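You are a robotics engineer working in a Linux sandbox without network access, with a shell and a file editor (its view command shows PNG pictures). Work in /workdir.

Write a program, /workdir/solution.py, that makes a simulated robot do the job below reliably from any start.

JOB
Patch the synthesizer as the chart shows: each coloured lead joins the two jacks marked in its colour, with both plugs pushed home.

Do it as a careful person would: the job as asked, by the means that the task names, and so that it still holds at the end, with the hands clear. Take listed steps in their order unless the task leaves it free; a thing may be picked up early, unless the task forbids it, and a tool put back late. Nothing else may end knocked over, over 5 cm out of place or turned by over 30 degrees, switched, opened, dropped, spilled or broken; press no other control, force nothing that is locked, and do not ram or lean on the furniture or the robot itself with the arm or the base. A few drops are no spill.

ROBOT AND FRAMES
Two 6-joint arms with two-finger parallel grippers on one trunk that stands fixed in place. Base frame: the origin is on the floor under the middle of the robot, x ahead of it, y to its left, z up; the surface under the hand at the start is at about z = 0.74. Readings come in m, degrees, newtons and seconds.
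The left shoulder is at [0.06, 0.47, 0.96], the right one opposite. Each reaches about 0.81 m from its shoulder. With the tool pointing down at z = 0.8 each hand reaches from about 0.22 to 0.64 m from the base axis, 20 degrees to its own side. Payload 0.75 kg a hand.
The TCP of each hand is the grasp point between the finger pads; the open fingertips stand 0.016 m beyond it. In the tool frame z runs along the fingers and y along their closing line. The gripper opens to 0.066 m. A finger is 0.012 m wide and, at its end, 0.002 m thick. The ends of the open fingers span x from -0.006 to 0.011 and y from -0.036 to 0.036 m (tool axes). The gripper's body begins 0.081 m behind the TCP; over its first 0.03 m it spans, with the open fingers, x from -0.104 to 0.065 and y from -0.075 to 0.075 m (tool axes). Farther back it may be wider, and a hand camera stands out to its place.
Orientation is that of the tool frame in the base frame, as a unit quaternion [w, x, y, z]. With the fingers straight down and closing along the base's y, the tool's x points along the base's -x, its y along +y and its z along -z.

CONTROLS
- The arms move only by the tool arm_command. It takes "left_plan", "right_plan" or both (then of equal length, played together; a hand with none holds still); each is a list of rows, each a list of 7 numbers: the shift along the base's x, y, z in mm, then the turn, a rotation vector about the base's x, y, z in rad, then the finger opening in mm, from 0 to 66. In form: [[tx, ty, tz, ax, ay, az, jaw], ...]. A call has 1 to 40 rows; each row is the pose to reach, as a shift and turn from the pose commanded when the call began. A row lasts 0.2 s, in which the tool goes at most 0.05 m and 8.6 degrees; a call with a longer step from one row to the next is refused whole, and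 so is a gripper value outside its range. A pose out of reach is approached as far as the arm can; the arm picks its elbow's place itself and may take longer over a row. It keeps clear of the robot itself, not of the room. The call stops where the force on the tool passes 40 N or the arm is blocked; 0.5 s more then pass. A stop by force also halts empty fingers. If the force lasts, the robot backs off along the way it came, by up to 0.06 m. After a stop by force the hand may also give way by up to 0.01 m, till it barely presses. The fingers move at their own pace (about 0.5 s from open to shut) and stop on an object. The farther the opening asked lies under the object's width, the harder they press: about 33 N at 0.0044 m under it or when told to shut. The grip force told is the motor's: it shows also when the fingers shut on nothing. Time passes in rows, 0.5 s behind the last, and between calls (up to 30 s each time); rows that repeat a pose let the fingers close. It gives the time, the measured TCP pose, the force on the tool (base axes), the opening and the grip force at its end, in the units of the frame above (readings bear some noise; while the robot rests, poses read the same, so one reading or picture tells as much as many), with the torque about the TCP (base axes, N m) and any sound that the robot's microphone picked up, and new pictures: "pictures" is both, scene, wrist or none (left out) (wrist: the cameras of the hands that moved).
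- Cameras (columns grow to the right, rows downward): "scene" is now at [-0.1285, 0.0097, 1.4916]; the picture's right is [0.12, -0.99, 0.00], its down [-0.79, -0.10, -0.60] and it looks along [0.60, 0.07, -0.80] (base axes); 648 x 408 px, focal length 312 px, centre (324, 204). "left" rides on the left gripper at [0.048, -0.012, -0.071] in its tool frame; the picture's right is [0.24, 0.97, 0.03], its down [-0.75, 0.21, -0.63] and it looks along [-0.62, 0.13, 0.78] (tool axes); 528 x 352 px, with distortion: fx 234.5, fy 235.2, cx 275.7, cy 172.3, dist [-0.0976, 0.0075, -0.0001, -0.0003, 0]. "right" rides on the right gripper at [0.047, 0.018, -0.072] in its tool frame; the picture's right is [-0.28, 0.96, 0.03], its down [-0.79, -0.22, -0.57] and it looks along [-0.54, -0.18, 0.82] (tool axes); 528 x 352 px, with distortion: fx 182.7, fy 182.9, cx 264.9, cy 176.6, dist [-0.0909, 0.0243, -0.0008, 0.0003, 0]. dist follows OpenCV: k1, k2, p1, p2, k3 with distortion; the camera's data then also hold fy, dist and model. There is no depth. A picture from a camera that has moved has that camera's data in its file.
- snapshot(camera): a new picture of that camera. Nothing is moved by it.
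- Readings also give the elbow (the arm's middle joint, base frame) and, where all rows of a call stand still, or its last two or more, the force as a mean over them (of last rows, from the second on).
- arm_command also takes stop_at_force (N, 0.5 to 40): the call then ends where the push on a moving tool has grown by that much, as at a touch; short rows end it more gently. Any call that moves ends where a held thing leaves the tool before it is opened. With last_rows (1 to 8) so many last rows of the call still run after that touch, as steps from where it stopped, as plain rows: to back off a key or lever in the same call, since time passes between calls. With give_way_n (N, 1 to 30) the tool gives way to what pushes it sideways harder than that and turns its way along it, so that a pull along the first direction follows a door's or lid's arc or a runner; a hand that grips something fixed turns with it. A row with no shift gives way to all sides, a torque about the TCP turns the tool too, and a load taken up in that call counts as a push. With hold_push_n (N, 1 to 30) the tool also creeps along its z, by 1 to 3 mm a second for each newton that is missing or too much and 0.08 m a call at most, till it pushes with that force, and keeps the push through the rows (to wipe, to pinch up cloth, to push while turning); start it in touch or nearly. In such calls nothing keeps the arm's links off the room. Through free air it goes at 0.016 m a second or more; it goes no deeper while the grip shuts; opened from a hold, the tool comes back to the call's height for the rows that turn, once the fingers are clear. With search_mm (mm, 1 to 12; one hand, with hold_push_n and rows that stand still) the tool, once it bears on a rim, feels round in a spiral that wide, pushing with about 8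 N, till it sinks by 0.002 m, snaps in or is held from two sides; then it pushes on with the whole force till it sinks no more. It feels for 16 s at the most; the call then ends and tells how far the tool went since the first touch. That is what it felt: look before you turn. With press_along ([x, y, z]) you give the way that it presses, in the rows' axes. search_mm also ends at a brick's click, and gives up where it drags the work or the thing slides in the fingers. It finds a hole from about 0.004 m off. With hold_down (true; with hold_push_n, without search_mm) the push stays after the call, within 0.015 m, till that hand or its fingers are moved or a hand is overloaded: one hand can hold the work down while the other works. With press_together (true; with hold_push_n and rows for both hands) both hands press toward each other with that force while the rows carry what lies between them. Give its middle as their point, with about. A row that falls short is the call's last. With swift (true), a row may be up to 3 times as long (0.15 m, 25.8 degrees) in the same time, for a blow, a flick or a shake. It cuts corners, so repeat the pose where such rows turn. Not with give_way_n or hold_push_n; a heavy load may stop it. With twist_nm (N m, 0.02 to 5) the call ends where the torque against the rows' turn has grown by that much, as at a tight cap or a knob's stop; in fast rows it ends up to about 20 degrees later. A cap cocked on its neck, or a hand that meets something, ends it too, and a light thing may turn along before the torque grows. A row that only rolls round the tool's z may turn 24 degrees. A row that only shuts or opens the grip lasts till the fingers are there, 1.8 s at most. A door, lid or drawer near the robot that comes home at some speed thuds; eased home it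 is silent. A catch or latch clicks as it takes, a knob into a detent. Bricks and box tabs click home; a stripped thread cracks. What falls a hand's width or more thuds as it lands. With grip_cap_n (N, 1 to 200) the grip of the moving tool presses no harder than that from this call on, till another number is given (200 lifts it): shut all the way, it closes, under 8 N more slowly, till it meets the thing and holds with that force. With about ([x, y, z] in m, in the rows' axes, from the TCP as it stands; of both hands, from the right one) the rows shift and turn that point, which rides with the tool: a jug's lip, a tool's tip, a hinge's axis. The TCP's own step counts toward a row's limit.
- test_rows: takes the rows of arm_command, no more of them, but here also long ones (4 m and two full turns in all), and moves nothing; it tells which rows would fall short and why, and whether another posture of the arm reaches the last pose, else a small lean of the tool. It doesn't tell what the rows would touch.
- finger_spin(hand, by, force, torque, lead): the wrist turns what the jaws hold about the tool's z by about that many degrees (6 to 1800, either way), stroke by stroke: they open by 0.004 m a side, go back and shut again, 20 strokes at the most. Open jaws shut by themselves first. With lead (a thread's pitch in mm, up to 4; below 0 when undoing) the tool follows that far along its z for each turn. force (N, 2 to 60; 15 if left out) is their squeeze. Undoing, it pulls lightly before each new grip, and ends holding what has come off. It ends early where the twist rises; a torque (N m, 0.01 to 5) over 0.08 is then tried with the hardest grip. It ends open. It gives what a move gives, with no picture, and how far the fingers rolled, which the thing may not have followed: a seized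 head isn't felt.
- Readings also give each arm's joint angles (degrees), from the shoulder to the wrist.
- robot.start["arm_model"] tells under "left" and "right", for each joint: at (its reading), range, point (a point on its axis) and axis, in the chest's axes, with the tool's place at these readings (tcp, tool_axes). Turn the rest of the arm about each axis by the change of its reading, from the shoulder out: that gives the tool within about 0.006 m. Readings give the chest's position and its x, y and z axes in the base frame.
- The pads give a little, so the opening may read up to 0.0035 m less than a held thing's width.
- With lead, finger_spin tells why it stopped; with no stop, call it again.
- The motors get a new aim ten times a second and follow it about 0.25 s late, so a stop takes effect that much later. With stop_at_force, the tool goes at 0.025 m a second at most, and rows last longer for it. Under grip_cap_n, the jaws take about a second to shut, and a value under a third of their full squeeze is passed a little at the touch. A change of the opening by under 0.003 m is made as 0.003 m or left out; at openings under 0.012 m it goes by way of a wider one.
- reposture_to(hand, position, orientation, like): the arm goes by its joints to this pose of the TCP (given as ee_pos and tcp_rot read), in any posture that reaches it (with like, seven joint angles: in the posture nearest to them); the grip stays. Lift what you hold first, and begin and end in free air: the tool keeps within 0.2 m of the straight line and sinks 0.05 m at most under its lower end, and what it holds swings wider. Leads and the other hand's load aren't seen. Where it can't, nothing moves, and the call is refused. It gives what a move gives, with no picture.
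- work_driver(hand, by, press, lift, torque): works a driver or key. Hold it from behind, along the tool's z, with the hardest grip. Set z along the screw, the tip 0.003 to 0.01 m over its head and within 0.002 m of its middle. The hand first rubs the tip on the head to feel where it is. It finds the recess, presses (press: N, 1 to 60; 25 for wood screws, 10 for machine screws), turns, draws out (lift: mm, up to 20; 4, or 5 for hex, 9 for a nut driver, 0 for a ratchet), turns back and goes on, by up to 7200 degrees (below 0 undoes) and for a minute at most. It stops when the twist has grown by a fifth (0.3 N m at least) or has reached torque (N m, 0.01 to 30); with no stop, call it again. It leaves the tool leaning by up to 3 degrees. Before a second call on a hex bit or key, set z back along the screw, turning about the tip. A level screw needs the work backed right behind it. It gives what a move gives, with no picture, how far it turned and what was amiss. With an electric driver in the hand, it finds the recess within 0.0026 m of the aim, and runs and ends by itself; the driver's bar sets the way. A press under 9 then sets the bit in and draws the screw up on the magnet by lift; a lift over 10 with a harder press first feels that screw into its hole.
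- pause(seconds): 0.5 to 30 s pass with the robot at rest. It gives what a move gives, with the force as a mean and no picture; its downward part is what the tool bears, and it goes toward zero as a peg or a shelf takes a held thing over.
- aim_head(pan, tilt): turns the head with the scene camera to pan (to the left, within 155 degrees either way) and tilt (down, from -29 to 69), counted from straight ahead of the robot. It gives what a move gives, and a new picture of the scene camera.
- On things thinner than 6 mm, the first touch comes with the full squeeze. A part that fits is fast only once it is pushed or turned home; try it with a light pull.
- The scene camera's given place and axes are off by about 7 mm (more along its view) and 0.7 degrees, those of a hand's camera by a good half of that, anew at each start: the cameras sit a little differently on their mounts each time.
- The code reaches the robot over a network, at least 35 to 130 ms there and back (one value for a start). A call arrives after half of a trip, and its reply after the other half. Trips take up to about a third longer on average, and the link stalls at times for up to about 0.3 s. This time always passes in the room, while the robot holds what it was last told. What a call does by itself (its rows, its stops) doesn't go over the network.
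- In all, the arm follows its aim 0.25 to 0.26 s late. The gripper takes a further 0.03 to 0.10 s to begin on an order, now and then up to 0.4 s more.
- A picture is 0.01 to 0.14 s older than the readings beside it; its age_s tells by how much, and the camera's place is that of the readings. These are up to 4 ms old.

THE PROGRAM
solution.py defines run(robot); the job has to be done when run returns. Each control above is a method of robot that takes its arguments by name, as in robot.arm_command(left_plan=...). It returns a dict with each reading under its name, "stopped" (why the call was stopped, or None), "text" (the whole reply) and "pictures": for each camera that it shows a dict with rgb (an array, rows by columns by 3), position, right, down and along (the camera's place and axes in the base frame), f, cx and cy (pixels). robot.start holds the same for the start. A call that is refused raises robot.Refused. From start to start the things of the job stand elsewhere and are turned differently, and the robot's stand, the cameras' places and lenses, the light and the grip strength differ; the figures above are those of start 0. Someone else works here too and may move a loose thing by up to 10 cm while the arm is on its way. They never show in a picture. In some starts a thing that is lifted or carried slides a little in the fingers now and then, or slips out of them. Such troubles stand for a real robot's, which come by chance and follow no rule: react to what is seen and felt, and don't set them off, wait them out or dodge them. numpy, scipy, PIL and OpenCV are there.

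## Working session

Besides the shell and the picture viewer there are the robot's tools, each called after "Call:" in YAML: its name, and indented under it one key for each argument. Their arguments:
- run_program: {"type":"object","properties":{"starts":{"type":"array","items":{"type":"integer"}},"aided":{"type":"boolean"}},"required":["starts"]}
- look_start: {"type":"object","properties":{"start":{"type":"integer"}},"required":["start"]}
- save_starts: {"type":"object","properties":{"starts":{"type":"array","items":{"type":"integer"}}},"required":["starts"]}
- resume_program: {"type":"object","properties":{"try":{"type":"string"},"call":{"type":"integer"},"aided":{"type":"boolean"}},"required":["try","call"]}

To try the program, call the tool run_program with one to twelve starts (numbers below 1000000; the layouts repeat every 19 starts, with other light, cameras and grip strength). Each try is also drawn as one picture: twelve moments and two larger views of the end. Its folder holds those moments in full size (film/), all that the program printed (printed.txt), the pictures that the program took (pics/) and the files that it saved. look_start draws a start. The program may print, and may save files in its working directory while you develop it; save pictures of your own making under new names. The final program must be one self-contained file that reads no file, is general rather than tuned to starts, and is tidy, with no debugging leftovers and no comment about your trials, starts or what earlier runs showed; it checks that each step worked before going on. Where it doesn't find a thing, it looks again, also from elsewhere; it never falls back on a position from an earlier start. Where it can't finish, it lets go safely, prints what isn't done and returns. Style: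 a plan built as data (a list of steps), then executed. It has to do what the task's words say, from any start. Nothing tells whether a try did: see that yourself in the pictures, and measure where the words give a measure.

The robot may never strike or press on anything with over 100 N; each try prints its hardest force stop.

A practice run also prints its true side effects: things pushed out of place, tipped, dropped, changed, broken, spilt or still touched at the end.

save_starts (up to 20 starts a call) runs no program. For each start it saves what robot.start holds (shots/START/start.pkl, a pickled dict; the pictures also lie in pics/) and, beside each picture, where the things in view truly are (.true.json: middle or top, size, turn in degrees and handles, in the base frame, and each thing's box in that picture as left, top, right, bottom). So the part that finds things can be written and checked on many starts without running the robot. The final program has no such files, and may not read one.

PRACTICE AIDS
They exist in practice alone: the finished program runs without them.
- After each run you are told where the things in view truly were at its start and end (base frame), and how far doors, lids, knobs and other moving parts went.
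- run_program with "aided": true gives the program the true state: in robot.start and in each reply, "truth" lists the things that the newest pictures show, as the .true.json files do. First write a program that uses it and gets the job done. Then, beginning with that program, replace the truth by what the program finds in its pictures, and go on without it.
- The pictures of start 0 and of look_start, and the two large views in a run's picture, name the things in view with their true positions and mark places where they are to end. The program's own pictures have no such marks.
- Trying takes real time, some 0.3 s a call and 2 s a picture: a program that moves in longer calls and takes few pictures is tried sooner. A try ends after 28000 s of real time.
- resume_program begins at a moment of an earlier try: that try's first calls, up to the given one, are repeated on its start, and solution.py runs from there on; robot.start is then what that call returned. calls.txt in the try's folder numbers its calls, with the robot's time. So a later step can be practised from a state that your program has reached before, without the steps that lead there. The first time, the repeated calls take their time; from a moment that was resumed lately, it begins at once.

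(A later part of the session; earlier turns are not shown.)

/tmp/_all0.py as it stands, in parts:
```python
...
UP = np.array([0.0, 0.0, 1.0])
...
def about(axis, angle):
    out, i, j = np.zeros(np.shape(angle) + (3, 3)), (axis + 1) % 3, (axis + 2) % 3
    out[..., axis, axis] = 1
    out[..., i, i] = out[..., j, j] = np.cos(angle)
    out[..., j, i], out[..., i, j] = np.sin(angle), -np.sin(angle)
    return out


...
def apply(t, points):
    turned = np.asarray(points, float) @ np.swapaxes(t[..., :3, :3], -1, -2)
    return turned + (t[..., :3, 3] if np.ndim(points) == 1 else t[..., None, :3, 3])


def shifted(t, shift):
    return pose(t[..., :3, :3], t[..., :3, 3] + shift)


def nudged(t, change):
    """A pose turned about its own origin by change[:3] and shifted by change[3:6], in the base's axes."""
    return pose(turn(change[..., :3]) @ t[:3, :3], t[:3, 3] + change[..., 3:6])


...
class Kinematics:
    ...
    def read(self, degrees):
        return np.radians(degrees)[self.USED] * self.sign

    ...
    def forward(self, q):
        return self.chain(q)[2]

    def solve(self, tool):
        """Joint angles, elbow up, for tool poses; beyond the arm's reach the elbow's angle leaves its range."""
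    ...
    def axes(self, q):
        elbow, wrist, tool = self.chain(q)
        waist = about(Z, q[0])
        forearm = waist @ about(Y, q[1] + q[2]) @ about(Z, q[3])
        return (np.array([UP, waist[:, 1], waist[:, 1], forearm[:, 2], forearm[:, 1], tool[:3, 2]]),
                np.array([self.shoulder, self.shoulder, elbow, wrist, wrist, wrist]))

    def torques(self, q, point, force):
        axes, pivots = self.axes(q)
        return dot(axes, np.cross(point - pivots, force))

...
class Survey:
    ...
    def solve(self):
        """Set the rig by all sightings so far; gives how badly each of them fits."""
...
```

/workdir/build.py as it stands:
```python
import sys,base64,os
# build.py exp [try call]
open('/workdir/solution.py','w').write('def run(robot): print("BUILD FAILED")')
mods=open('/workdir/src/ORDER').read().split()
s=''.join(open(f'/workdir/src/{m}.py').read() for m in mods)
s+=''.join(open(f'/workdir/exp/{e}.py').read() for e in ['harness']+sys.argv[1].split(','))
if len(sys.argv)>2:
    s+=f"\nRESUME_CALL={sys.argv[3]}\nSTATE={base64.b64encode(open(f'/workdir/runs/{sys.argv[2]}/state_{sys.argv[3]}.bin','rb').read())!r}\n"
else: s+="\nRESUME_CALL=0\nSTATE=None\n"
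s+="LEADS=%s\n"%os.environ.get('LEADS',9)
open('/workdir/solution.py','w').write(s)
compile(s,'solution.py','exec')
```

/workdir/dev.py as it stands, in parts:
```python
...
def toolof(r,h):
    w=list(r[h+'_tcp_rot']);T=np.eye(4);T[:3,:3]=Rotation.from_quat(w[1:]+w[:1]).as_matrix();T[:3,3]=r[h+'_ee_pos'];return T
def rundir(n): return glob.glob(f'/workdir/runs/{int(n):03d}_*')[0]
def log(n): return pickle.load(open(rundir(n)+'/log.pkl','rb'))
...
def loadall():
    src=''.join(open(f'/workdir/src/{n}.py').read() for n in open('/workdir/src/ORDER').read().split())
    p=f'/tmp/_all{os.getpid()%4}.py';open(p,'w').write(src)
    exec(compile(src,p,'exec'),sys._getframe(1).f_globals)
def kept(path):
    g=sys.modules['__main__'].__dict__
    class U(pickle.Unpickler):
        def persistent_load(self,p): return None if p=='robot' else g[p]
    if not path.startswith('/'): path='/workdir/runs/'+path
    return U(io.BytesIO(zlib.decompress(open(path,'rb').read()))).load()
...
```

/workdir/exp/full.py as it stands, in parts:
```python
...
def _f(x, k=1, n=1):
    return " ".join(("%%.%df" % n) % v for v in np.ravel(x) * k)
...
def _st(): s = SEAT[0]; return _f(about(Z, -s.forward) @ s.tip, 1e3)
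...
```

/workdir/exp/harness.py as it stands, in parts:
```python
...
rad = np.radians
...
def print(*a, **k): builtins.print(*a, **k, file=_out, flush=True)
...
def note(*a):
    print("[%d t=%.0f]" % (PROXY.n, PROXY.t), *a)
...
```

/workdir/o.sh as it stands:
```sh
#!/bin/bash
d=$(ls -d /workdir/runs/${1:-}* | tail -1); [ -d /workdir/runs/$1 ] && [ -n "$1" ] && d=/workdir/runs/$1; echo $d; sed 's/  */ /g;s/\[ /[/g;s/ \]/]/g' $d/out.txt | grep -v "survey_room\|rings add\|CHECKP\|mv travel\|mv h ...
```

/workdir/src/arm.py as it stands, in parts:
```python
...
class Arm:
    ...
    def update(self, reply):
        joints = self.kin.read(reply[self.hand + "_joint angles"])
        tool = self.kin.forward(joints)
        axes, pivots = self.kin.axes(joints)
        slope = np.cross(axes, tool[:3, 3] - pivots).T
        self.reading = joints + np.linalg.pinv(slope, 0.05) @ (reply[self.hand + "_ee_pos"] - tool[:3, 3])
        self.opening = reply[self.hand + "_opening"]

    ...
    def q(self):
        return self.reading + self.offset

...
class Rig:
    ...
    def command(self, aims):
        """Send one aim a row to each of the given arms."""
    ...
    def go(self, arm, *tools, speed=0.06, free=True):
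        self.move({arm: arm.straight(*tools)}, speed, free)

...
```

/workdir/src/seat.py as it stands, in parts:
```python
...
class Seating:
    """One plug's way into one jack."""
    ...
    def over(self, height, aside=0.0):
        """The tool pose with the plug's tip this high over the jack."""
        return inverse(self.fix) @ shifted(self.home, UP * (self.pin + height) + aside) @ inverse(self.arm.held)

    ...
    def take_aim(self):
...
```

```bash
cd /workdir && cat > t.py <<'E'
from dev import *
loadall()
L=log(25); rig=kept('025_start0/state_149.bin')[0]; arm=rig.arms[0]
print({k:v for k,v in L[60][3].items() if k not in('text','pictures')})
import re
out=open(rundir(25)+'/out.txt').read()
tags={int(m.group(1)):m.group(2) for m in re.finditer(r'\[(\d+) t=\d+\]\s+@ (\w+)',out)}
prev=None
tip=np.array([0.02,0,0.05])
for n,name,kw,r in L:
    if name=='snapshot':continue
    T=toolof(r,'left');q=np.degrees(arm.kin.read(r['left_joint angles']))
    if n in tags and tags[n]=='trim' and n<260:
        row=np.array(kw['left_plan'][-1])
        want=nudged(prev[0],np.r_[row[3:6],row[:3]/1e3])
        dq=np.degrees(arm.kin.solve(want)-arm.kin.solve(prev[0]))
        print(n,'cmd dq',dq.round(2),'got',(q-prev[1]).round(1),np.degrees(arm.kin.solve(T)-arm.kin.solve(prev[0])).round(2),'tip',((apply(T,tip)-apply(prev[0],tip))*1e3).round(1))
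    prev=T,q
E
python t.py
```

```text
{'stopped': None, 'time': 194.4, 'left_ee_pos': [0.5647, 0.2171, 0.8576], 'left_tcp_rot': [0.222, 0.031, 0.974, -0.035], 'left_force': [-0.8, 1.2, 2.4], 'left_moment': [0.04, 0.14, -0.07], 'left_opening': 0.0122, 'left_grip_force': 32.8, 'left_joint angles': [29.5, 33.6, 0.0, 84.2, -13.1, 38.2, 34.3], 'left_elbow': [0.248, 0.364, 1.1769], 'right_ee_pos': [0.4773, 0.0831, 0.9291], 'right_tcp_rot': [0.288, -0.25, 0.884, 0.272], 'right_force': [-1.3, 0.4, -4.2], 'right_moment': [0.09, -0.06, -0.08], 'right_opening': 0.0048, 'right_grip_force': 33.3, 'right_joint angles': [51.4, 45.4, 0.0, 56.6, 10.6, 32.1, 13.2], 'right_elbow': [0.2191, -0.27, 1.1281], "left joints allow a turn about the tool's z of": [210.0, -140.0], 'chest position': [0.0002, -0.0001, 0.9599], 'chest axes': [[1.0, 0.0, 0.0], [0.0, 1.0, 0.0], [0.0, 0.0, 1.0]], 'head pan, tilt': [5.1, 48.0]}
160 cmd dq [ 0.    0.   -0.   -0.49  0.28  0.02] got [ 0.   0.   0.3 -0.7 -0.2  0. ] [ 0.03 -0.    0.26 -0.86 -0.11  0.21] tip [-2.4 -1.2 -1.8]
161 cmd dq [-0.   -0.    0.    0.54 -0.27 -0.02] got [ 0.   0.   0.1 -0.3 -0.1  0.5] [ 0.   -0.01  0.11 -0.2  -0.19  0.34] tip [-0.3 -0.5 -0.4]
162 cmd dq [-0.   -0.   -0.    0.55 -0.14 -0.02] got [ 0.   0.1  0.   1.1 -0.2 -0.4] [-0.01  0.11 -0.02  0.98 -0.08 -0.31] tip [ 1.7  2.1 -0.4]
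163 cmd dq [ 0.   -0.    0.   -0.51 -0.08  0.02] got [ 0.   0.   0.  -0.8  0.3  0.3] [ 0.01  0.11 -0.12 -0.77  0.37  0.32] tip [-2.  -0.9 -1.2]
164 cmd dq [-0.   -0.    0.    0.5  -0.31 -0.02] got [ 0.   0.1 -0.1  0.1 -0.1  0.2] [-0.01 -0.    0.14  0.14 -0.34  0.2 ] tip [ 0.5 -0.2 -0.3]
177 cmd dq [ 0.    0.   -0.   -0.66  0.23  0.02] got [ 0.   0.   0.3 -0.5  0.   0. ] [ 0.07  0.    0.18 -0.95  0.1   0.36] tip [-2.6 -0.4 -1.8]
178 cmd dq [-0.   -0.    0.    0.36 -0.42 -0.02] got [ 0.   0.   0.  -0.7 -0.1  0.7] [ 0.03  0.01  0.07 -0.8  -0.17  0.91] tip [-1.  -1.4 -0.7]
179 cmd dq [-0.01 -0.   -0.    0.75 -0.29 -0.02] got [-0.1  0.   0.   1.2 -0.6 -0.5] [-0.06 -0.    0.02  1.41 -0.56 -0.76] tip [3.5 0.7 1.5]
180 cmd dq [ 0.    0.   -0.   -0.44  0.36  0.02] got [ 0.   0.   0.  -0.3  0.2  0.2] [-0.04  0.02 -0.07 -0.24  0.23  0.16] tip [-0.9 -0.4 -0.2]
181 cmd dq [-0.    0.   -0.    0.26  0.13 -0.01] got [0. 0. 0. 0. 0. 0.] [0. 0. 0. 0. 0. 0.] tip [0. 0. 0.]
194 cmd dq [-0.   -0.    0.    0.04 -0.11 -0.  ] got [-0.1  0.   0.   0.1 -0.1  0. ] [-0.02  0.02 -0.03  0.01  0.02 -0.02] tip [ 0.  -0.2  0. ]
207 cmd dq [ 0.    0.   -0.   -0.5   0.2   0.02] got [ 0.1  0.   0.2 -0.4 -0.3  0. ] [ 0.14 -0.02  0.24 -0.45 -0.33  0.04] tip [-0.4  0.1 -1. ]
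208 cmd dq [ 0.   -0.    0.   -0.22 -0.04  0.01] got [0. 0. 0. 0. 0. 0.] [-0.01  0.01 -0.02  0.    0.01 -0.01] tip [ 0.  -0.1  0. ]
209 cmd dq [ 0.   -0.   -0.   -0.2  -0.02  0.01] got [0. 0. 0. 0. 0. 0.] [0. 0. 0. 0. 0. 0.] tip [0. 0. 0.]
210 cmd dq [ 0.   -0.   -0.   -0.2  -0.02  0.01] got [ 0.   0.   0.  -0.2  0.   0. ] [ 0.1  -0.01 -0.02 -0.43 -0.04  0.17] tip [-0.  -0.1  0. ]
211 cmd dq [ 0.   -0.   -0.   -0.19 -0.01  0.01] got [0. 0. 0. 0. 0. 0.] [0. 0. 0. 0. 0. 0.] tip [0. 0. 0.]
236 cmd dq [-0.   -0.    0.    0.25 -0.26 -0.01] got [ 0.   0.1 -0.2  0.   0.   0. ] [ 0.01  0.04 -0.13 -0.07 -0.08  0.06] tip [ 0.8 -0.6  0.5]
237 cmd dq [-0.    0.   -0.    0.15  0.02 -0.01] got [ 0.   0.  -0.2  0.5  0.2  0. ] [-0.02  0.1  -0.3   0.54  0.24 -0.12] tip [1.6 0.6 0.9]
238 cmd dq [ 0.01  0.01 -0.   -0.69  0.33  0.03] got [ 0.   0.   0.   0.   0.  -0.8] [ 0.03  0.02 -0.05 -0.2   0.05 -0.53] tip [-0.1 -0.3 -0.1]
239 cmd dq [ 0.    0.   -0.   -0.42  0.24  0.02] got [ 0.   0.   0.  -1.2  0.1  0.5] [-0.06  0.03 -0.01 -1.03  0.07  0.36] tip [-2. -2. -1.]
240 cmd dq [-0.01  0.   -0.    0.93  0.19 -0.05] got [ 0.   0.2  0.   1.1  0.4 -0.3] [ 0.05  0.13 -0.    0.94  0.36 -0.24] tip [ 0.4  3.4 -1.2]
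259 cmd dq [-0.   -0.   -0.    0.34 -0.06 -0.01] got [ 0.1  0.   0.2  0.5 -0.5 -0.1] [-0.01  0.06  0.13  0.55 -0.31 -0.16] tip [ 0.6  0.2 -0.6]
```

```bash
cd /workdir && cat > exp/fine.py <<'E'

def _fine(self):
    rig, arm = self.rig, self.arm
    self.take_aim()
    dice = np.random.default_rng(1)
    for rep in (1, 4):
        rig.go(arm, self.over(0.05)); rig.go(arm, self.over(0.03))
        base = arm.kin.solve(arm.aim); q0 = arm.q.copy()
        for j, seq in ((3, [.2, .4, .6, .8, 1, .8, .6, .4, .2, 0, -.5, 0, .5, 0]), (4, [.15, .3, .45, .6, .45, .3, .15, 0, -.3, 0, .3, 0])):
            for a in seq:
                d = np.zeros(6); d[j] = rad(a)
                rig.command({arm: [arm.kin.forward(base + d)] * rep})
                note("X", rep, j, a, "|", _f(arm.q - q0, 57.3, 2), "| tip", _st())
    raise RuntimeError("done")
Seating.find_hole = _fine
E
LEADS=1 python build.py full,fine 025_start0 149 && echo ok
```

```text
ok
```

Call:
resume_program:
  try: "025_start0"
  call: 149

```text
start 0: the program ran to its end; ended at 254 s after 65 calls; force stops 0; side effects: patch red b is still touched; patch red a is still touched; picture: runs/026_start0/film.png
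truly, at the start (base frame, m): red patch lead middle [0.455, -0.305, 0.743]; red plug middle [0.41, -0.213, 0.747], turned 5.0 degrees; red plug middle [0.47, -0.182, 0.747], turned 179.0 degrees; orange patch lead middle [0.455, 0.467, 0.743]; orange plug middle [0.398, 0.38, 0.747], turned -9.0 degrees; orange plug middle [0.447, 0.344, 0.747], turned 147.0 degrees; yellow patch lead middle [0.321, 0.441, 0.743]; yellow plug middle [0.33, 0.324, 0.747], turned -169.0 degrees; yellow plug middle [0.383, 0.348, 0.747], turned -158.0 degrees; green patch lead middle [0.613, 0.449, 0.743]; green plug middle [0.578, 0.348, 0.747], turned 162.0 degrees; green plug middle [0.593, 0.337, 0.747], turned 15.0 degrees; teal patch lead middle [0.677, 0.425, 0.743]; teal plug middle [0.637, 0.321, 0.747], turned 75.0 degrees; teal plug middle [0.688, 0.31, 0.747], turned 171.0 degrees; blue patch lead middle [0.501, -0.273, 0.745]
truly, at the end (base frame, m): red patch lead middle [0.565, 0.159, 0.914]; red plug middle [0.487, 0.097, 0.943], turned 150.0 degrees; red plug middle [0.569, 0.222, 0.856], turned 106.0 degrees; orange patch lead middle [0.455, 0.467, 0.743]; orange plug middle [0.398, 0.38, 0.747], turned -9.0 degrees; orange plug middle [0.447, 0.344, 0.747], turned 147.0 degrees; yellow patch lead middle [0.321, 0.441, 0.743]; yellow plug middle [0.33, 0.324, 0.747], turned -169.0 degrees; yellow plug middle [0.383, 0.348, 0.747], turned -158.0 degrees; green patch lead middle [0.613, 0.449, 0.743]; green plug middle [0.578, 0.348, 0.747], turned 162.0 degrees; green plug middle [0.593, 0.337, 0.747], turned 15.0 degrees; teal patch lead middle [0.677, 0.425, 0.743]; teal plug middle [0.637, 0.321, 0.747], turned 75.0 degrees; teal plug middle [0.688, 0.31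, 0.747], turned 171.0 degrees; blue patch lead middle [0.551, -0.259, 0.743]
EXC
```

```bash
cd /workdir && ./o.sh | grep " X " | cut -d' ' -f4-
```

```text
1 3 0.2 | -0.01 0.04 0.11 -0.00 -0.08 0.00 | tip -0.2 1.1 30.4
1 3 0.4 | -0.02 0.05 0.10 0.20 -0.19 -0.10 | tip 0.5 1.2 30.6
1 3 0.6 | -0.02 0.05 0.10 0.20 -0.19 -0.10 | tip 0.5 1.2 30.6
1 3 0.8 | -0.01 0.21 0.09 0.80 -0.11 -0.30 | tip 1.0 3.2 29.4
1 3 1 | -0.03 0.22 0.07 0.80 -0.02 0.00 | tip 0.7 3.3 29.4
1 3 0.8 | -0.01 0.22 0.07 0.70 -0.03 0.00 | tip 0.7 3.2 29.3
1 3 0.6 | -0.03 0.20 0.33 0.59 -0.38 0.00 | tip 0.1 2.5 28.3
1 3 0.4 | -0.03 0.20 0.33 0.59 -0.38 0.00 | tip 0.1 2.5 28.3
1 3 0.2 | -0.03 0.20 0.33 0.59 -0.38 0.00 | tip 0.1 2.5 28.3
1 3 0 | -0.02 0.23 0.30 0.09 -0.01 -0.10 | tip -1.8 2.0 27.4
1 3 -0.5 | -0.01 0.23 0.31 -0.60 -0.50 -0.10 | tip -1.2 -1.0 27.6
1 3 0 | -0.02 0.25 0.27 -0.50 -0.43 -0.10 | tip -1.1 -0.7 27.6
1 3 0.5 | -0.01 0.23 0.34 0.20 -0.48 -0.10 | tip -0.1 1.4 27.9
1 3 0 | -0.01 0.27 0.51 0.10 -0.72 -0.10 | tip -0.6 1.0 26.6
1 4 0.15 | -0.02 0.24 0.58 0.10 -0.53 -0.10 | tip -1.6 1.6 26.3
1 4 0.3 | -0.02 0.27 0.51 0.09 -0.42 -0.10 | tip -1.7 1.6 26.3
1 4 0.45 | -0.02 0.24 0.54 0.19 -0.29 -0.10 | tip -2.1 2.2 26.3
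1 4 0.6 | -0.02 0.23 0.63 0.19 -0.29 -0.10 | tip -2.6 2.5 25.8
1 4 0.45 | -0.02 0.23 0.63 0.19 -0.29 -0.10 | tip -2.6 2.5 25.8
1 4 0.3 | -0.03 0.20 0.67 0.19 -0.16 -0.10 | tip -3.2 2.8 25.8
1 4 0.15 | -0.01 0.22 0.65 -0.11 -0.08 -0.10 | tip -3.8 2.3 25.4
1 4 0 | -0.01 0.23 0.64 -0.10 -0.18 -0.10 | tip -3.4 2.1 25.5
1 4 -0.3 | -0.00 0.21 0.67 -0.10 -0.23 -0.10 | tip -3.3 2.1 25.5
1 4 0 | -0.00 0.22 0.63 -0.10 -0.19 -0.10 | tip -3.3 2.1 25.6
1 4 0.3 | 0.01 0.20 0.69 -0.10 -0.20 -0.10 | tip -3.5 2.3 25.5
1 4 0 | -0.00 0.22 0.60 -0.10 0.19 -0.10 | tip -4.4 2.9 25.4
4 3 0.2 | -0.02 -0.01 0.28 0.20 -0.31 -0.10 | tip 0.1 1.0 29.9
4 3 0.4 | -0.02 -0.01 0.28 0.20 -0.31 -0.10 | tip 0.1 1.0 29.9
4 3 0.6 | -0.01 -0.01 0.29 0.30 -0.30 -0.10 | tip 0.2 1.4 29.9
4 3 0.8 | -0.01 -0.01 0.29 0.30 -0.30 -0.10 | tip 0.2 1.4 29.9
4 3 1 | -0.02 0.03 0.70 1.00 -0.91 -0.50 | tip 0.9 2.7 28.1
4 3 0.8 | -0.02 0.03 0.70 1.00 -0.91 -0.50 | tip 0.9 2.7 28.1
4 3 0.6 | -0.02 0.03 0.70 1.00 -0.91 -0.50 | tip 0.9 2.7 28.1
4 3 0.4 | -0.02 0.02 0.71 0.49 -0.70 -0.40 | tip -0.6 1.9 27.6
4 3 0.2 | -0.04 0.02 0.72 0.59 -0.69 -0.40 | tip -0.6 2.1 27.6
4 3 0 | -0.04 0.02 0.71 0.39 -0.70 -0.40 | tip -0.9 1.5 27.5
4 3 -0.5 | -0.03 0.03 0.75 -0.21 -0.18 -0.50 | tip -3.8 1.3 26.2
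4 3 0 | -0.02 0.04 0.74 -0.01 -0.18 -0.50 | tip -3.5 1.9 26.2
4 3 0.5 | -0.03 0.04 0.75 0.79 -0.78 -0.40 | tip -0.2 2.5 27.4
4 3 0 | -0.02 0.05 0.72 0.59 -0.81 -0.40 | tip -0.3 1.9 27.4
4 4 0.15 | -0.04 0.09 0.69 0.19 -0.43 -0.20 | tip -2.1 1.7 26.5
4 4 0.3 | -0.03 0.07 0.73 0.19 -0.40 -0.20 | tip -2.4 1.9 26.4
4 4 0.45 | -0.03 0.06 0.73 0.19 -0.40 -0.20 | tip -2.4 1.9 26.5
4 4 0.6 | -0.01 0.01 1.02 0.20 -0.59 -0.30 | tip -3.2 2.3 25.5
4 4 0.45 | -0.01 0.01 1.02 0.20 -0.59 -0.20 | tip -3.2 2.3 25.5
4 4 0.3 | -0.01 0.02 1.01 0.20 -0.60 -0.20 | tip -3.2 2.3 25.4
4 4 0.15 | -0.01 0.02 1.01 0.20 -0.60 -0.20 | tip -3.2 2.3 25.4
4 4 0 | -0.01 0.02 1.01 0.20 -0.50 -0.20 | tip -3.5 2.6 25.3
4 4 -0.3 | -0.00 -0.00 1.05 0.20 -0.77 -0.30 | tip -2.8 2.0 25.6
4 4 0 | -0.00 -0.00 1.05 0.20 -0.77 -0.30 | tip -2.8 2.0 25.6
4 4 0.3 | -0.01 0.02 1.01 0.20 -0.80 -0.30 | tip -2.5 1.8 25.7
4 4 0 | -0.01 0.02 1.01 0.20 -0.80 -0.30 | tip -2.5 1.8 25.7
```

```bash
cd /workdir && cat > t.py <<'E'
from dev import *
loadall()
L=log(26); rig=kept('025_start0/state_149.bin')[0]; arm=rig.arms[0]
import re
out=open(rundir(26)+'/out.txt').read()
tags={int(m.group(1)):m.group(2) for m in re.finditer(r'\[(\d+) t=\d+\] X ([^|]*)',out)}
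q0=None
for n,name,kw,r in L:
    if n not in tags or tags[n][0]!='4':continue
    arm.update(r);q=arm.reading
    if q0 is None:q0=q
    ax,pv=arm.kin.axes(q)
    tau=arm.kin.torques(q,np.array(r['left_ee_pos']),np.array(r['left_force']))+ax@r['left_moment']
    print(tags[n],np.degrees(q-q0).round(2),(-tau).round(2),(np.array(kw['left_plan'][-1][:3])).round(1))
print(r['text'])
E
python t.py
```

```text
4 3 0.2  [0. 0. 0. 0. 0. 0.] [-0.43  1.31  1.16 -0.19  0.28 -0.02] [0.3 0.4 0.1]
4 3 0.4  [0. 0. 0. 0. 0. 0.] [-0.04  1.52  1.47 -0.15  0.45 -0.04] [0.3 0.4 0.1]
4 3 0.6  [ 0.01 -0.    0.01  0.1   0.01  0.  ] [ 0.28  1.59  1.24 -0.03  0.32 -0.01] [0.3 0.4 0.1]
4 3 0.8  [ 0.01 -0.    0.01  0.1   0.01  0.  ] [ 0.55  1.26  1.13  0.06  0.38 -0.  ] [0.3 0.4 0.1]
4 3 1  [-0.    0.04  0.42  0.8  -0.6  -0.4 ] [ 0.19  0.72  0.28  0.    0.07 -0.03] [0.3 0.4 0.1]
4 3 0.8  [-0.    0.04  0.42  0.8  -0.6  -0.4 ] [ 0.5   0.47  0.08  0.09  0.01 -0.01] [-0.3 -0.4 -0.1]
4 3 0.6  [-0.    0.04  0.42  0.8  -0.6  -0.4 ] [-0.11  0.93 -0.12 -0.01 -0.29  0.  ] [-0.3 -0.4 -0.1]
4 3 0.4  [-0.01  0.03  0.43  0.3  -0.39 -0.3 ] [ 0.08  0.4  -0.31  0.02 -0.26 -0.03] [-0.3 -0.4 -0.1]
4 3 0.2  [-0.02  0.03  0.44  0.39 -0.38 -0.3 ] [-0.58  0.31 -0.73 -0.09 -0.53 -0.03] [-0.3 -0.4 -0.1]
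4 3 0  [-0.02  0.04  0.43  0.19 -0.39 -0.3 ] [-0.23  0.49 -0.49 -0.1  -0.51 -0.06] [-0.3 -0.4 -0.1]
4 3 -0.5  [-0.01  0.04  0.47 -0.41  0.13 -0.4 ] [-0.42 -0.01 -1.87 -0.06 -1.26 -0.06] [-0.6 -0.9 -0.2]
4 3 0  [-0.01  0.05  0.47 -0.21  0.13 -0.4 ] [-0.31  0.86 -0.84  0.13 -0.87  0.14] [0.6 0.9 0.2]
4 3 0.5  [-0.02  0.05  0.47  0.59 -0.47 -0.3 ] [-0.3   0.91  0.12 -0.11 -0.28 -0.05] [0.6 0.9 0.2]
4 3 0  [-0.01  0.07  0.44  0.4  -0.49 -0.3 ] [-0.34  1.3   0.72 -0.26  0.   -0.11] [-0.6 -0.9 -0.2]
4 4 0.15  [-0.02  0.1   0.41 -0.01 -0.12 -0.1 ] [-0.92  0.03 -1.23 -0.13 -0.82 -0.04] [-0.4  0.3 -0.2]
4 4 0.3  [-0.01  0.08  0.45 -0.01 -0.09 -0.1 ] [-0.26 -0.15 -1.32  0.01 -0.8  -0.03] [-0.4  0.3 -0.2]
4 4 0.45  [-0.01  0.07  0.45 -0.01 -0.09 -0.1 ] [-0.22  0.82  0.36 -0.06 -0.02 -0.  ] [-0.4  0.3 -0.2]
4 4 0.6  [ 0.    0.02  0.74 -0.   -0.28 -0.2 ] [-0.46  1.03  1.53 -0.27  0.6  -0.06] [-0.4  0.3 -0.2]
4 4 0.45  [ 0.    0.02  0.74 -0.   -0.28 -0.1 ] [-0.3   0.44  0.76 -0.19  0.37 -0.06] [ 0.4 -0.3  0.2]
4 4 0.3  [ 0.    0.03  0.74 -0.   -0.28 -0.1 ] [ 0.01 -0.12 -0.89  0.01 -0.49 -0.06] [ 0.4 -0.3  0.2]
4 4 0.15  [ 0.    0.03  0.74 -0.   -0.28 -0.1 ] [-0.2  -0.11 -0.56 -0.08 -0.28 -0.05] [ 0.4 -0.3  0.2]
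4 4 0  [ 0.01  0.03  0.73 -0.   -0.19 -0.1 ] [-0.34 -0.14 -1.3  -0.06 -0.79 -0.06] [ 0.4 -0.3  0.2]
4 4 -0.3  [ 0.01  0.01  0.77 -0.   -0.45 -0.2 ] [-0.08 -0.14 -1.24  0.08 -0.83  0.01] [ 0.7 -0.6  0.4]
4 4 0  [ 0.01  0.01  0.77 -0.   -0.45 -0.2 ] [ 0.29 -0.06 -1.21  0.15 -0.82 -0.03] [-0.7  0.6 -0.4]
4 4 0.3  [ 0.01  0.03  0.74 -0.   -0.48 -0.2 ] [ 0.1   0.78  0.99 -0.06  0.37 -0.02] [-0.7  0.6 -0.4]
4 4 0  [ 0.01  0.03  0.74 -0.   -0.48 -0.2 ] [-0.05  0.08  0.13 -0.05  0.02 -0.02] [ 0.7 -0.6  0.4]
time: 254.3
left_ee_pos: [0.5618, 0.2175, 0.8821]
left_tcp_rot: [0.227, 0.034, 0.973, -0.031]
left_force: [0.4, -0.1, 0.2]
left_mean force: [0.32, -0.22, 0.67]
left_moment: [0.06, 0.04, 0.0]
left_opening: 0.0122
left_grip_force: 33.3
left_joint angles: [29.8, 30.9, 0.0, 83.9, -13.4, 41.0, 34.1]
left_elbow: [0.238, 0.368, 1.187]
right_ee_pos: [0.4775, 0.0831, 0.9278]
right_tcp_rot: [0.287, -0.25, 0.884, 0.272]
right_force: [2.6, 4.9, -5.1]
right_mean force: [2.68, 4.61, -3.84]
right_moment: [-0.01, 0.01, -0.04]
right_opening: 0.0048
right_grip_force: 33.3
right_joint angles: [51.3, 45.5, 0.0, 56.7, 10.8, 32.0, 12.9]
right_elbow: [0.2201, -0.271, 1.1279]
left joints allow a turn about the tool's z of: [210.0, -140.0]
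chest position: [0.0002, -0.0001, 0.9599]
chest axes: [[1.0, 0.0, 0.0], [0.0, 1.0, 0.0], [0.0, 0.0, 1.0]]
head pan, tilt: [5.1, 48.0]
```

```bash
cd /workdir && cat > t.py <<'E'
from dev import *
loadall()
L=log(26)
for n,name,kw,r in L[14:40:2]:
    if name=='snapshot':continue
    print(r['time'],r['right_ee_pos'],r['right_joint angles'][4:],r['right_force'],r['left_force'],r['left_moment'])
E
python t.py
```

```text
196.4 [0.4775, 0.0831, 0.9275] [10.8, 32.0, 12.9] [2.9, 4.4, -4.7] [-2.7, 1.9, 2.3] [-0.05, -0.07, -0.07]
198.0 [0.4775, 0.0831, 0.9276] [10.8, 32.0, 12.9] [1.6, 4.2, -2.9] [-1.0, 0.9, 2.4] [0.05, 0.04, 0.06]
199.7 [0.4775, 0.0831, 0.9276] [10.8, 32.0, 12.9] [3.2, 3.2, -4.2] [1.2, -0.2, 2.0] [0.08, 0.08, -0.03]
201.3 [0.4775, 0.0831, 0.9276] [10.8, 32.0, 12.9] [2.8, 4.8, -4.2] [-3.6, 2.1, 0.0] [0.02, -0.05, -0.14]
202.9 [0.4775, 0.0831, 0.9276] [10.8, 32.0, 12.9] [3.5, 5.3, -3.8] [0.0, -0.3, 0.9] [-0.05, -0.05, -0.08]
204.5 [0.4775, 0.0831, 0.9276] [10.8, 32.0, 12.9] [2.8, 4.1, -4.8] [3.1, -2.3, 1.1] [0.14, 0.05, 0.01]
206.2 [0.4775, 0.0831, 0.9276] [10.8, 32.0, 12.9] [3.3, 4.4, -4.0] [2.0, -1.4, 1.2] [-0.01, 0.1, -0.02]
207.8 [0.4775, 0.0831, 0.9276] [10.8, 32.0, 12.9] [2.7, 4.8, -3.8] [3.7, -1.6, 2.4] [0.09, 0.12, -0.03]
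209.5 [0.4775, 0.0831, 0.9276] [10.8, 32.0, 12.9] [1.9, 3.8, -3.8] [-1.2, 1.3, 1.2] [-0.04, -0.09, -0.07]
211.1 [0.4775, 0.0831, 0.9276] [10.8, 32.0, 12.9] [3.2, 4.5, -4.5] [-4.7, 2.6, 0.4] [0.04, 0.15, -0.07]
212.8 [0.4775, 0.0831, 0.9276] [10.8, 32.0, 12.9] [2.2, 4.9, -3.8] [-3.5, 2.3, 0.5] [0.05, 0.12, 0.0]
214.5 [0.4775, 0.0831, 0.9276] [10.8, 32.0, 12.9] [3.7, 4.2, -3.7] [-7.2, 4.0, 0.6] [0.03, 0.02, 0.0]
217.5 [0.4775, 0.0831, 0.9277] [10.8, 32.0, 12.9] [2.8, 4.1, -2.9] [0.3, 0.1, 2.7] [0.05, 0.12, -0.05]
```

```bash
cd /workdir && cat > exp/fine.py <<'E'

def _fine(self):
    rig, arm = self.rig, self.arm
    self.take_aim()
    rig.go(arm, self.over(0.05)); rig.go(arm, self.over(0.02))
    base = arm.kin.solve(arm.aim); base[0] = arm.reading[0]
    up = arm.kin.solve(shifted(arm.tool, UP * 0.01)) - arm.q
    note("X up", _f(up, 57.3, 2))
    def run(ds): rig.command({arm: arm.kin.forward(base + np.array(ds))})
    def tip(): return about(Z, -self.forward) @ self.tip * 1e3
    allj = rad([1.2, -1.5, -1.5, 1.5, 1.5, 1.5])
    dith = rad([.6, .7, .7, .5, .5, .5])
    for name, a, b in (("vert15 in 3", [up * 1.5] * 2, np.outer([1, .5, 0], up)),
                       ("vert15 in 1", [up * 1.5] * 2, np.outer([0], up)),
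                       ("vert15 in 10", [up * 1.5] * 2, np.outer(np.linspace(1.35, 0, 10), up)),
                       ("all in 3", [allj] * 2, np.outer([.66, .33, 0], allj)),
                       ("dither", [up * 1.5] * 2, np.outer([0, 1.5, -1.3, 1.1, -.9, .7, -.5, .3, 0], dith))):
        R, S = [], []
        for _ in range(7):
            run(np.vstack([a, b])); R.append(np.r_[tip(), arm.q * 57.3])
            run([-up * .25, -up * .5]); S.append(tip() - R[-1][:3])
        R, S = np.array(R), np.array(S)
        note("X", name, "mean", _f(R[:, :3].mean(0)), "sd", _f(R.std(0), 1, 2), "| sink mean", _f(S.mean(0)), "sd", _f(S.std(0), 1, 2))
    raise RuntimeError("done")
Seating.find_hole = _fine
E
LEADS=1 python build.py full,fine 025_start0 149 && echo ok
```

```text
ok
```

Call:
resume_program:
  try: "025_start0"
  call: 149

```text
start 0: the program ran to its end; ended at 301 s after 81 calls; force stops 0; side effects: patch red b is still touched; patch red a is still touched; picture: runs/027_start0/film.png
truly, at the start (base frame, m): red patch lead middle [0.455, -0.305, 0.743]; red plug middle [0.41, -0.213, 0.747], turned 5.0 degrees; red plug middle [0.47, -0.182, 0.747], turned 179.0 degrees; orange patch lead middle [0.455, 0.467, 0.743]; orange plug middle [0.398, 0.38, 0.747], turned -9.0 degrees; orange plug middle [0.447, 0.344, 0.747], turned 147.0 degrees; yellow patch lead middle [0.321, 0.441, 0.743]; yellow plug middle [0.33, 0.324, 0.747], turned -169.0 degrees; yellow plug middle [0.383, 0.348, 0.747], turned -158.0 degrees; green patch lead middle [0.613, 0.449, 0.743]; green plug middle [0.578, 0.348, 0.747], turned 162.0 degrees; green plug middle [0.593, 0.337, 0.747], turned 15.0 degrees; teal patch lead middle [0.677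, 0.425, 0.743]; teal plug middle [0.637, 0.321, 0.747], turned 75.0 degrees; teal plug middle [0.688, 0.31, 0.747], turned 171.0 degrees; blue patch lead middle [0.501, -0.273, 0.745]
truly, at the end (base frame, m): red patch lead middle [0.564, 0.157, 0.909]; red plug middle [0.486, 0.098, 0.944], turned 149.0 degrees; red plug middle [0.569, 0.221, 0.844], turned 106.0 degrees; orange patch lead middle [0.455, 0.467, 0.743]; orange plug middle [0.398, 0.38, 0.747], turned -9.0 degrees; orange plug middle [0.447, 0.344, 0.747], turned 147.0 degrees; yellow patch lead middle [0.321, 0.441, 0.743]; yellow plug middle [0.33, 0.324, 0.747], turned -169.0 degrees; yellow plug middle [0.383, 0.348, 0.747], turned -158.0 degrees; green patch lead middle [0.613, 0.449, 0.743]; green plug middle [0.578, 0.348, 0.747], turned 162.0 degrees; green plug middle [0.593, 0.337, 0.747], turned 15.0 degrees; teal patch lead middle [0.677, 0.425, 0.743]; teal plug middle [0.637, 0.321, 0.747], turned 75.0 degrees; teal plug middle [0.688, 0.31, 0.747], turned 171.0 degrees; blue patch lead middle [0.551, -0.259, 0.743]
EXC
```

```bash
cd /workdir && ./o.sh | grep " X " | cut -d' ' -f4-
```

```text
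up 0.00 -0.83 -0.65 -0.37 1.43 0.51
vert15 in 3 mean -0.9 0.3 17.9 sd 0.40 0.18 1.16 0.01 0.18 0.14 0.04 0.11 0.10 | sink mean 0.4 -0.2 -2.5 sd 0.47 0.21 1.00
vert15 in 1 mean -1.9 0.6 17.0 sd 0.47 0.26 0.51 0.01 0.07 0.09 0.05 0.07 0.08 | sink mean 1.1 -0.4 -1.4 sd 0.55 0.36 0.57
vert15 in 10 mean -1.3 0.4 16.7 sd 0.42 0.28 0.78 0.01 0.05 0.09 0.03 0.06 0.05 | sink mean 0.9 -0.3 -1.2 sd 0.61 0.25 0.78
all in 3 mean 0.1 2.3 18.9 sd 0.66 0.59 0.96 0.11 0.10 0.14 0.20 0.15 0.32 | sink mean 0.1 -0.7 -3.5 sd 0.63 0.27 1.41
dither mean -4.2 1.7 12.3 sd 1.02 0.85 1.08 0.07 0.06 0.18 0.16 0.10 0.18 | sink mean 2.3 -1.2 0.6 sd 0.81 0.29 0.39
```

```bash
cd /workdir && cat zj.py; ./o.sh 025 | grep "tip seen\|@ sink" | sed 's/tip seen held//;s/t=[0-9]*//' | head -50 | paste - - 
```

```text
from dev import *; loadall()
# zj.py run cols n,n,n : zoom on the held plug and the jack
shot,V,F,rig=views(sys.argv[1]);ims=[]
for t in sys.argv[3].split(','):
  a,b=(t.split('-')*2)[:2]
  for n in [n for n in V if int(a)<=n<=int(b) and V[n]['cam']!='scene']:
    v=shot(n).view;c=v.project(apply(V[n]['tool'],[.013,0,.04]));k=2.3*234/v.f[0]
    im=cv2.warpAffine((255*(v.rgb/255.)**.6).astype(np.uint8),np.array([[-k,0,95+k*c[0]],[0,-k,210+k*c[1]]]),(190,380),flags=cv2.INTER_CUBIC);cv2.putText(im,str(n),(3,14),0,.5,(255,255,0),1);ims.append(im)
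grid(ims,int(sys.argv[2]))
[156 ]  7.4 0.2 23.8 phi 23.4 lat 0.5	[165 ] @ sink 0.7 -0.3 0.1 F -2 0 6
[173 ]  8.3 -0.1 23.0 phi 26.3 lat -0.7	[182 ] @ sink 1.1 -0.5 2.1 F -2 1 7
[190 ]  8.2 0.0 23.2 phi 26.3 lat -0.2	[195 ] @ sink -1.2 -1.3 -0.5 F -1 0 8
[203 ]  8.6 0.0 22.9 phi 27.5 lat -0.1	[212 ] @ sink 2.9 1.0 1.3 F -3 2 9
[220 ]  8.2 0.6 25.2 phi 29.8 lat 1.0	[224 ] @ sink -1.4 -1.6 -1.0 F 2 -0 4
[232 ]  7.8 0.4 25.7 phi 29.8 lat -0.6	[241 ] @ sink 2.0 0.2 -1.2 F -5 4 7
[249 ]  9.1 0.4 24.9 phi 37.2 lat -0.7	[255 ]  7.2 0.6 27.1 phi 31.5 lat -1.1
[260 ] @ sink 1.8 1.5 -2.3 F -1 -0 6	[268 ]  8.9 0.5 25.1 phi 37.2 lat -0.6
[274 ]  7.1 0.5 27.4 phi 32.0 lat -1.2	[278 ] @ sink 1.1 -2.4 -2.4 F 0 1 4
[286 ]  7.7 0.6 26.1 phi 30.8 lat 0.1	[295 ] @ sink 4.8 2.4 -1.1 F -1 0 9
[305 ]  8.3 0.5 25.4 phi 32.0 lat 0.2	[309 ] @ sink -0.2 0.1 -3.5 F 1 1 4
[310 ] @ sink -0.2 0.4 -9.6 F -0 -0 5	[338 ]  6.1 0.3 23.9 phi 24.5 lat 0.4
[343 ] @ sink 1.6 -0.4 0.1 F 0 -0 6	[351 ]  5.5 0.4 26.3 phi 25.7 lat -0.2
[360 ] @ sink -0.4 0.2 -2.7 F 2 -1 4	[368 ]  4.1 0.7 27.7 phi 21.7 lat 0.0
[373 ] @ sink 2.8 -0.9 -2.6 F -0 0 4	[381 ]  3.8 1.1 28.8 phi 20.0 lat 1.5
[390 ] @ sink 1.8 0.0 -2.6 F -3 4 5	[398 ]  4.1 0.7 29.0 phi 21.1 lat 0.3
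[407 ] @ sink -1.5 -1.0 -2.8 F -5 3 2	[415 ]  4.1 0.9 28.8 phi 21.7 lat 1.0
[419 ] @ sink 3.7 -1.4 -3.1 F -2 0 4	[420 ] @ sink 4.7 0.4 -11.0 F 1 1 3
[488 ]  7.7 0.1 26.4 phi 22.1 lat -0.4	[497 ] @ sink -1.4 -0.0 -4.0 F 0 -2 3
[498 ] @ sink -1.1 -0.1 -8.6 F -1 -0 5	[523 ]  6.7 -0.3 24.1 phi 22.1 lat -0.7
[531 ] @ sink 0.6 0.1 1.3 F -6 2 9	[539 ]  7.0 -0.1 23.6 phi 22.1 lat -0.2
[543 ] @ sink -1.1 -0.8 -5.3 F -0 -1 4	[544 ] @ sink -1.0 -1.2 -7.4 F -0 -0 6
```

```bash
cd /workdir && python zj.py 25 7 336-338,344,349-351,361,366-368,374,379-381,391,408,415
```

```text
(no output)
```

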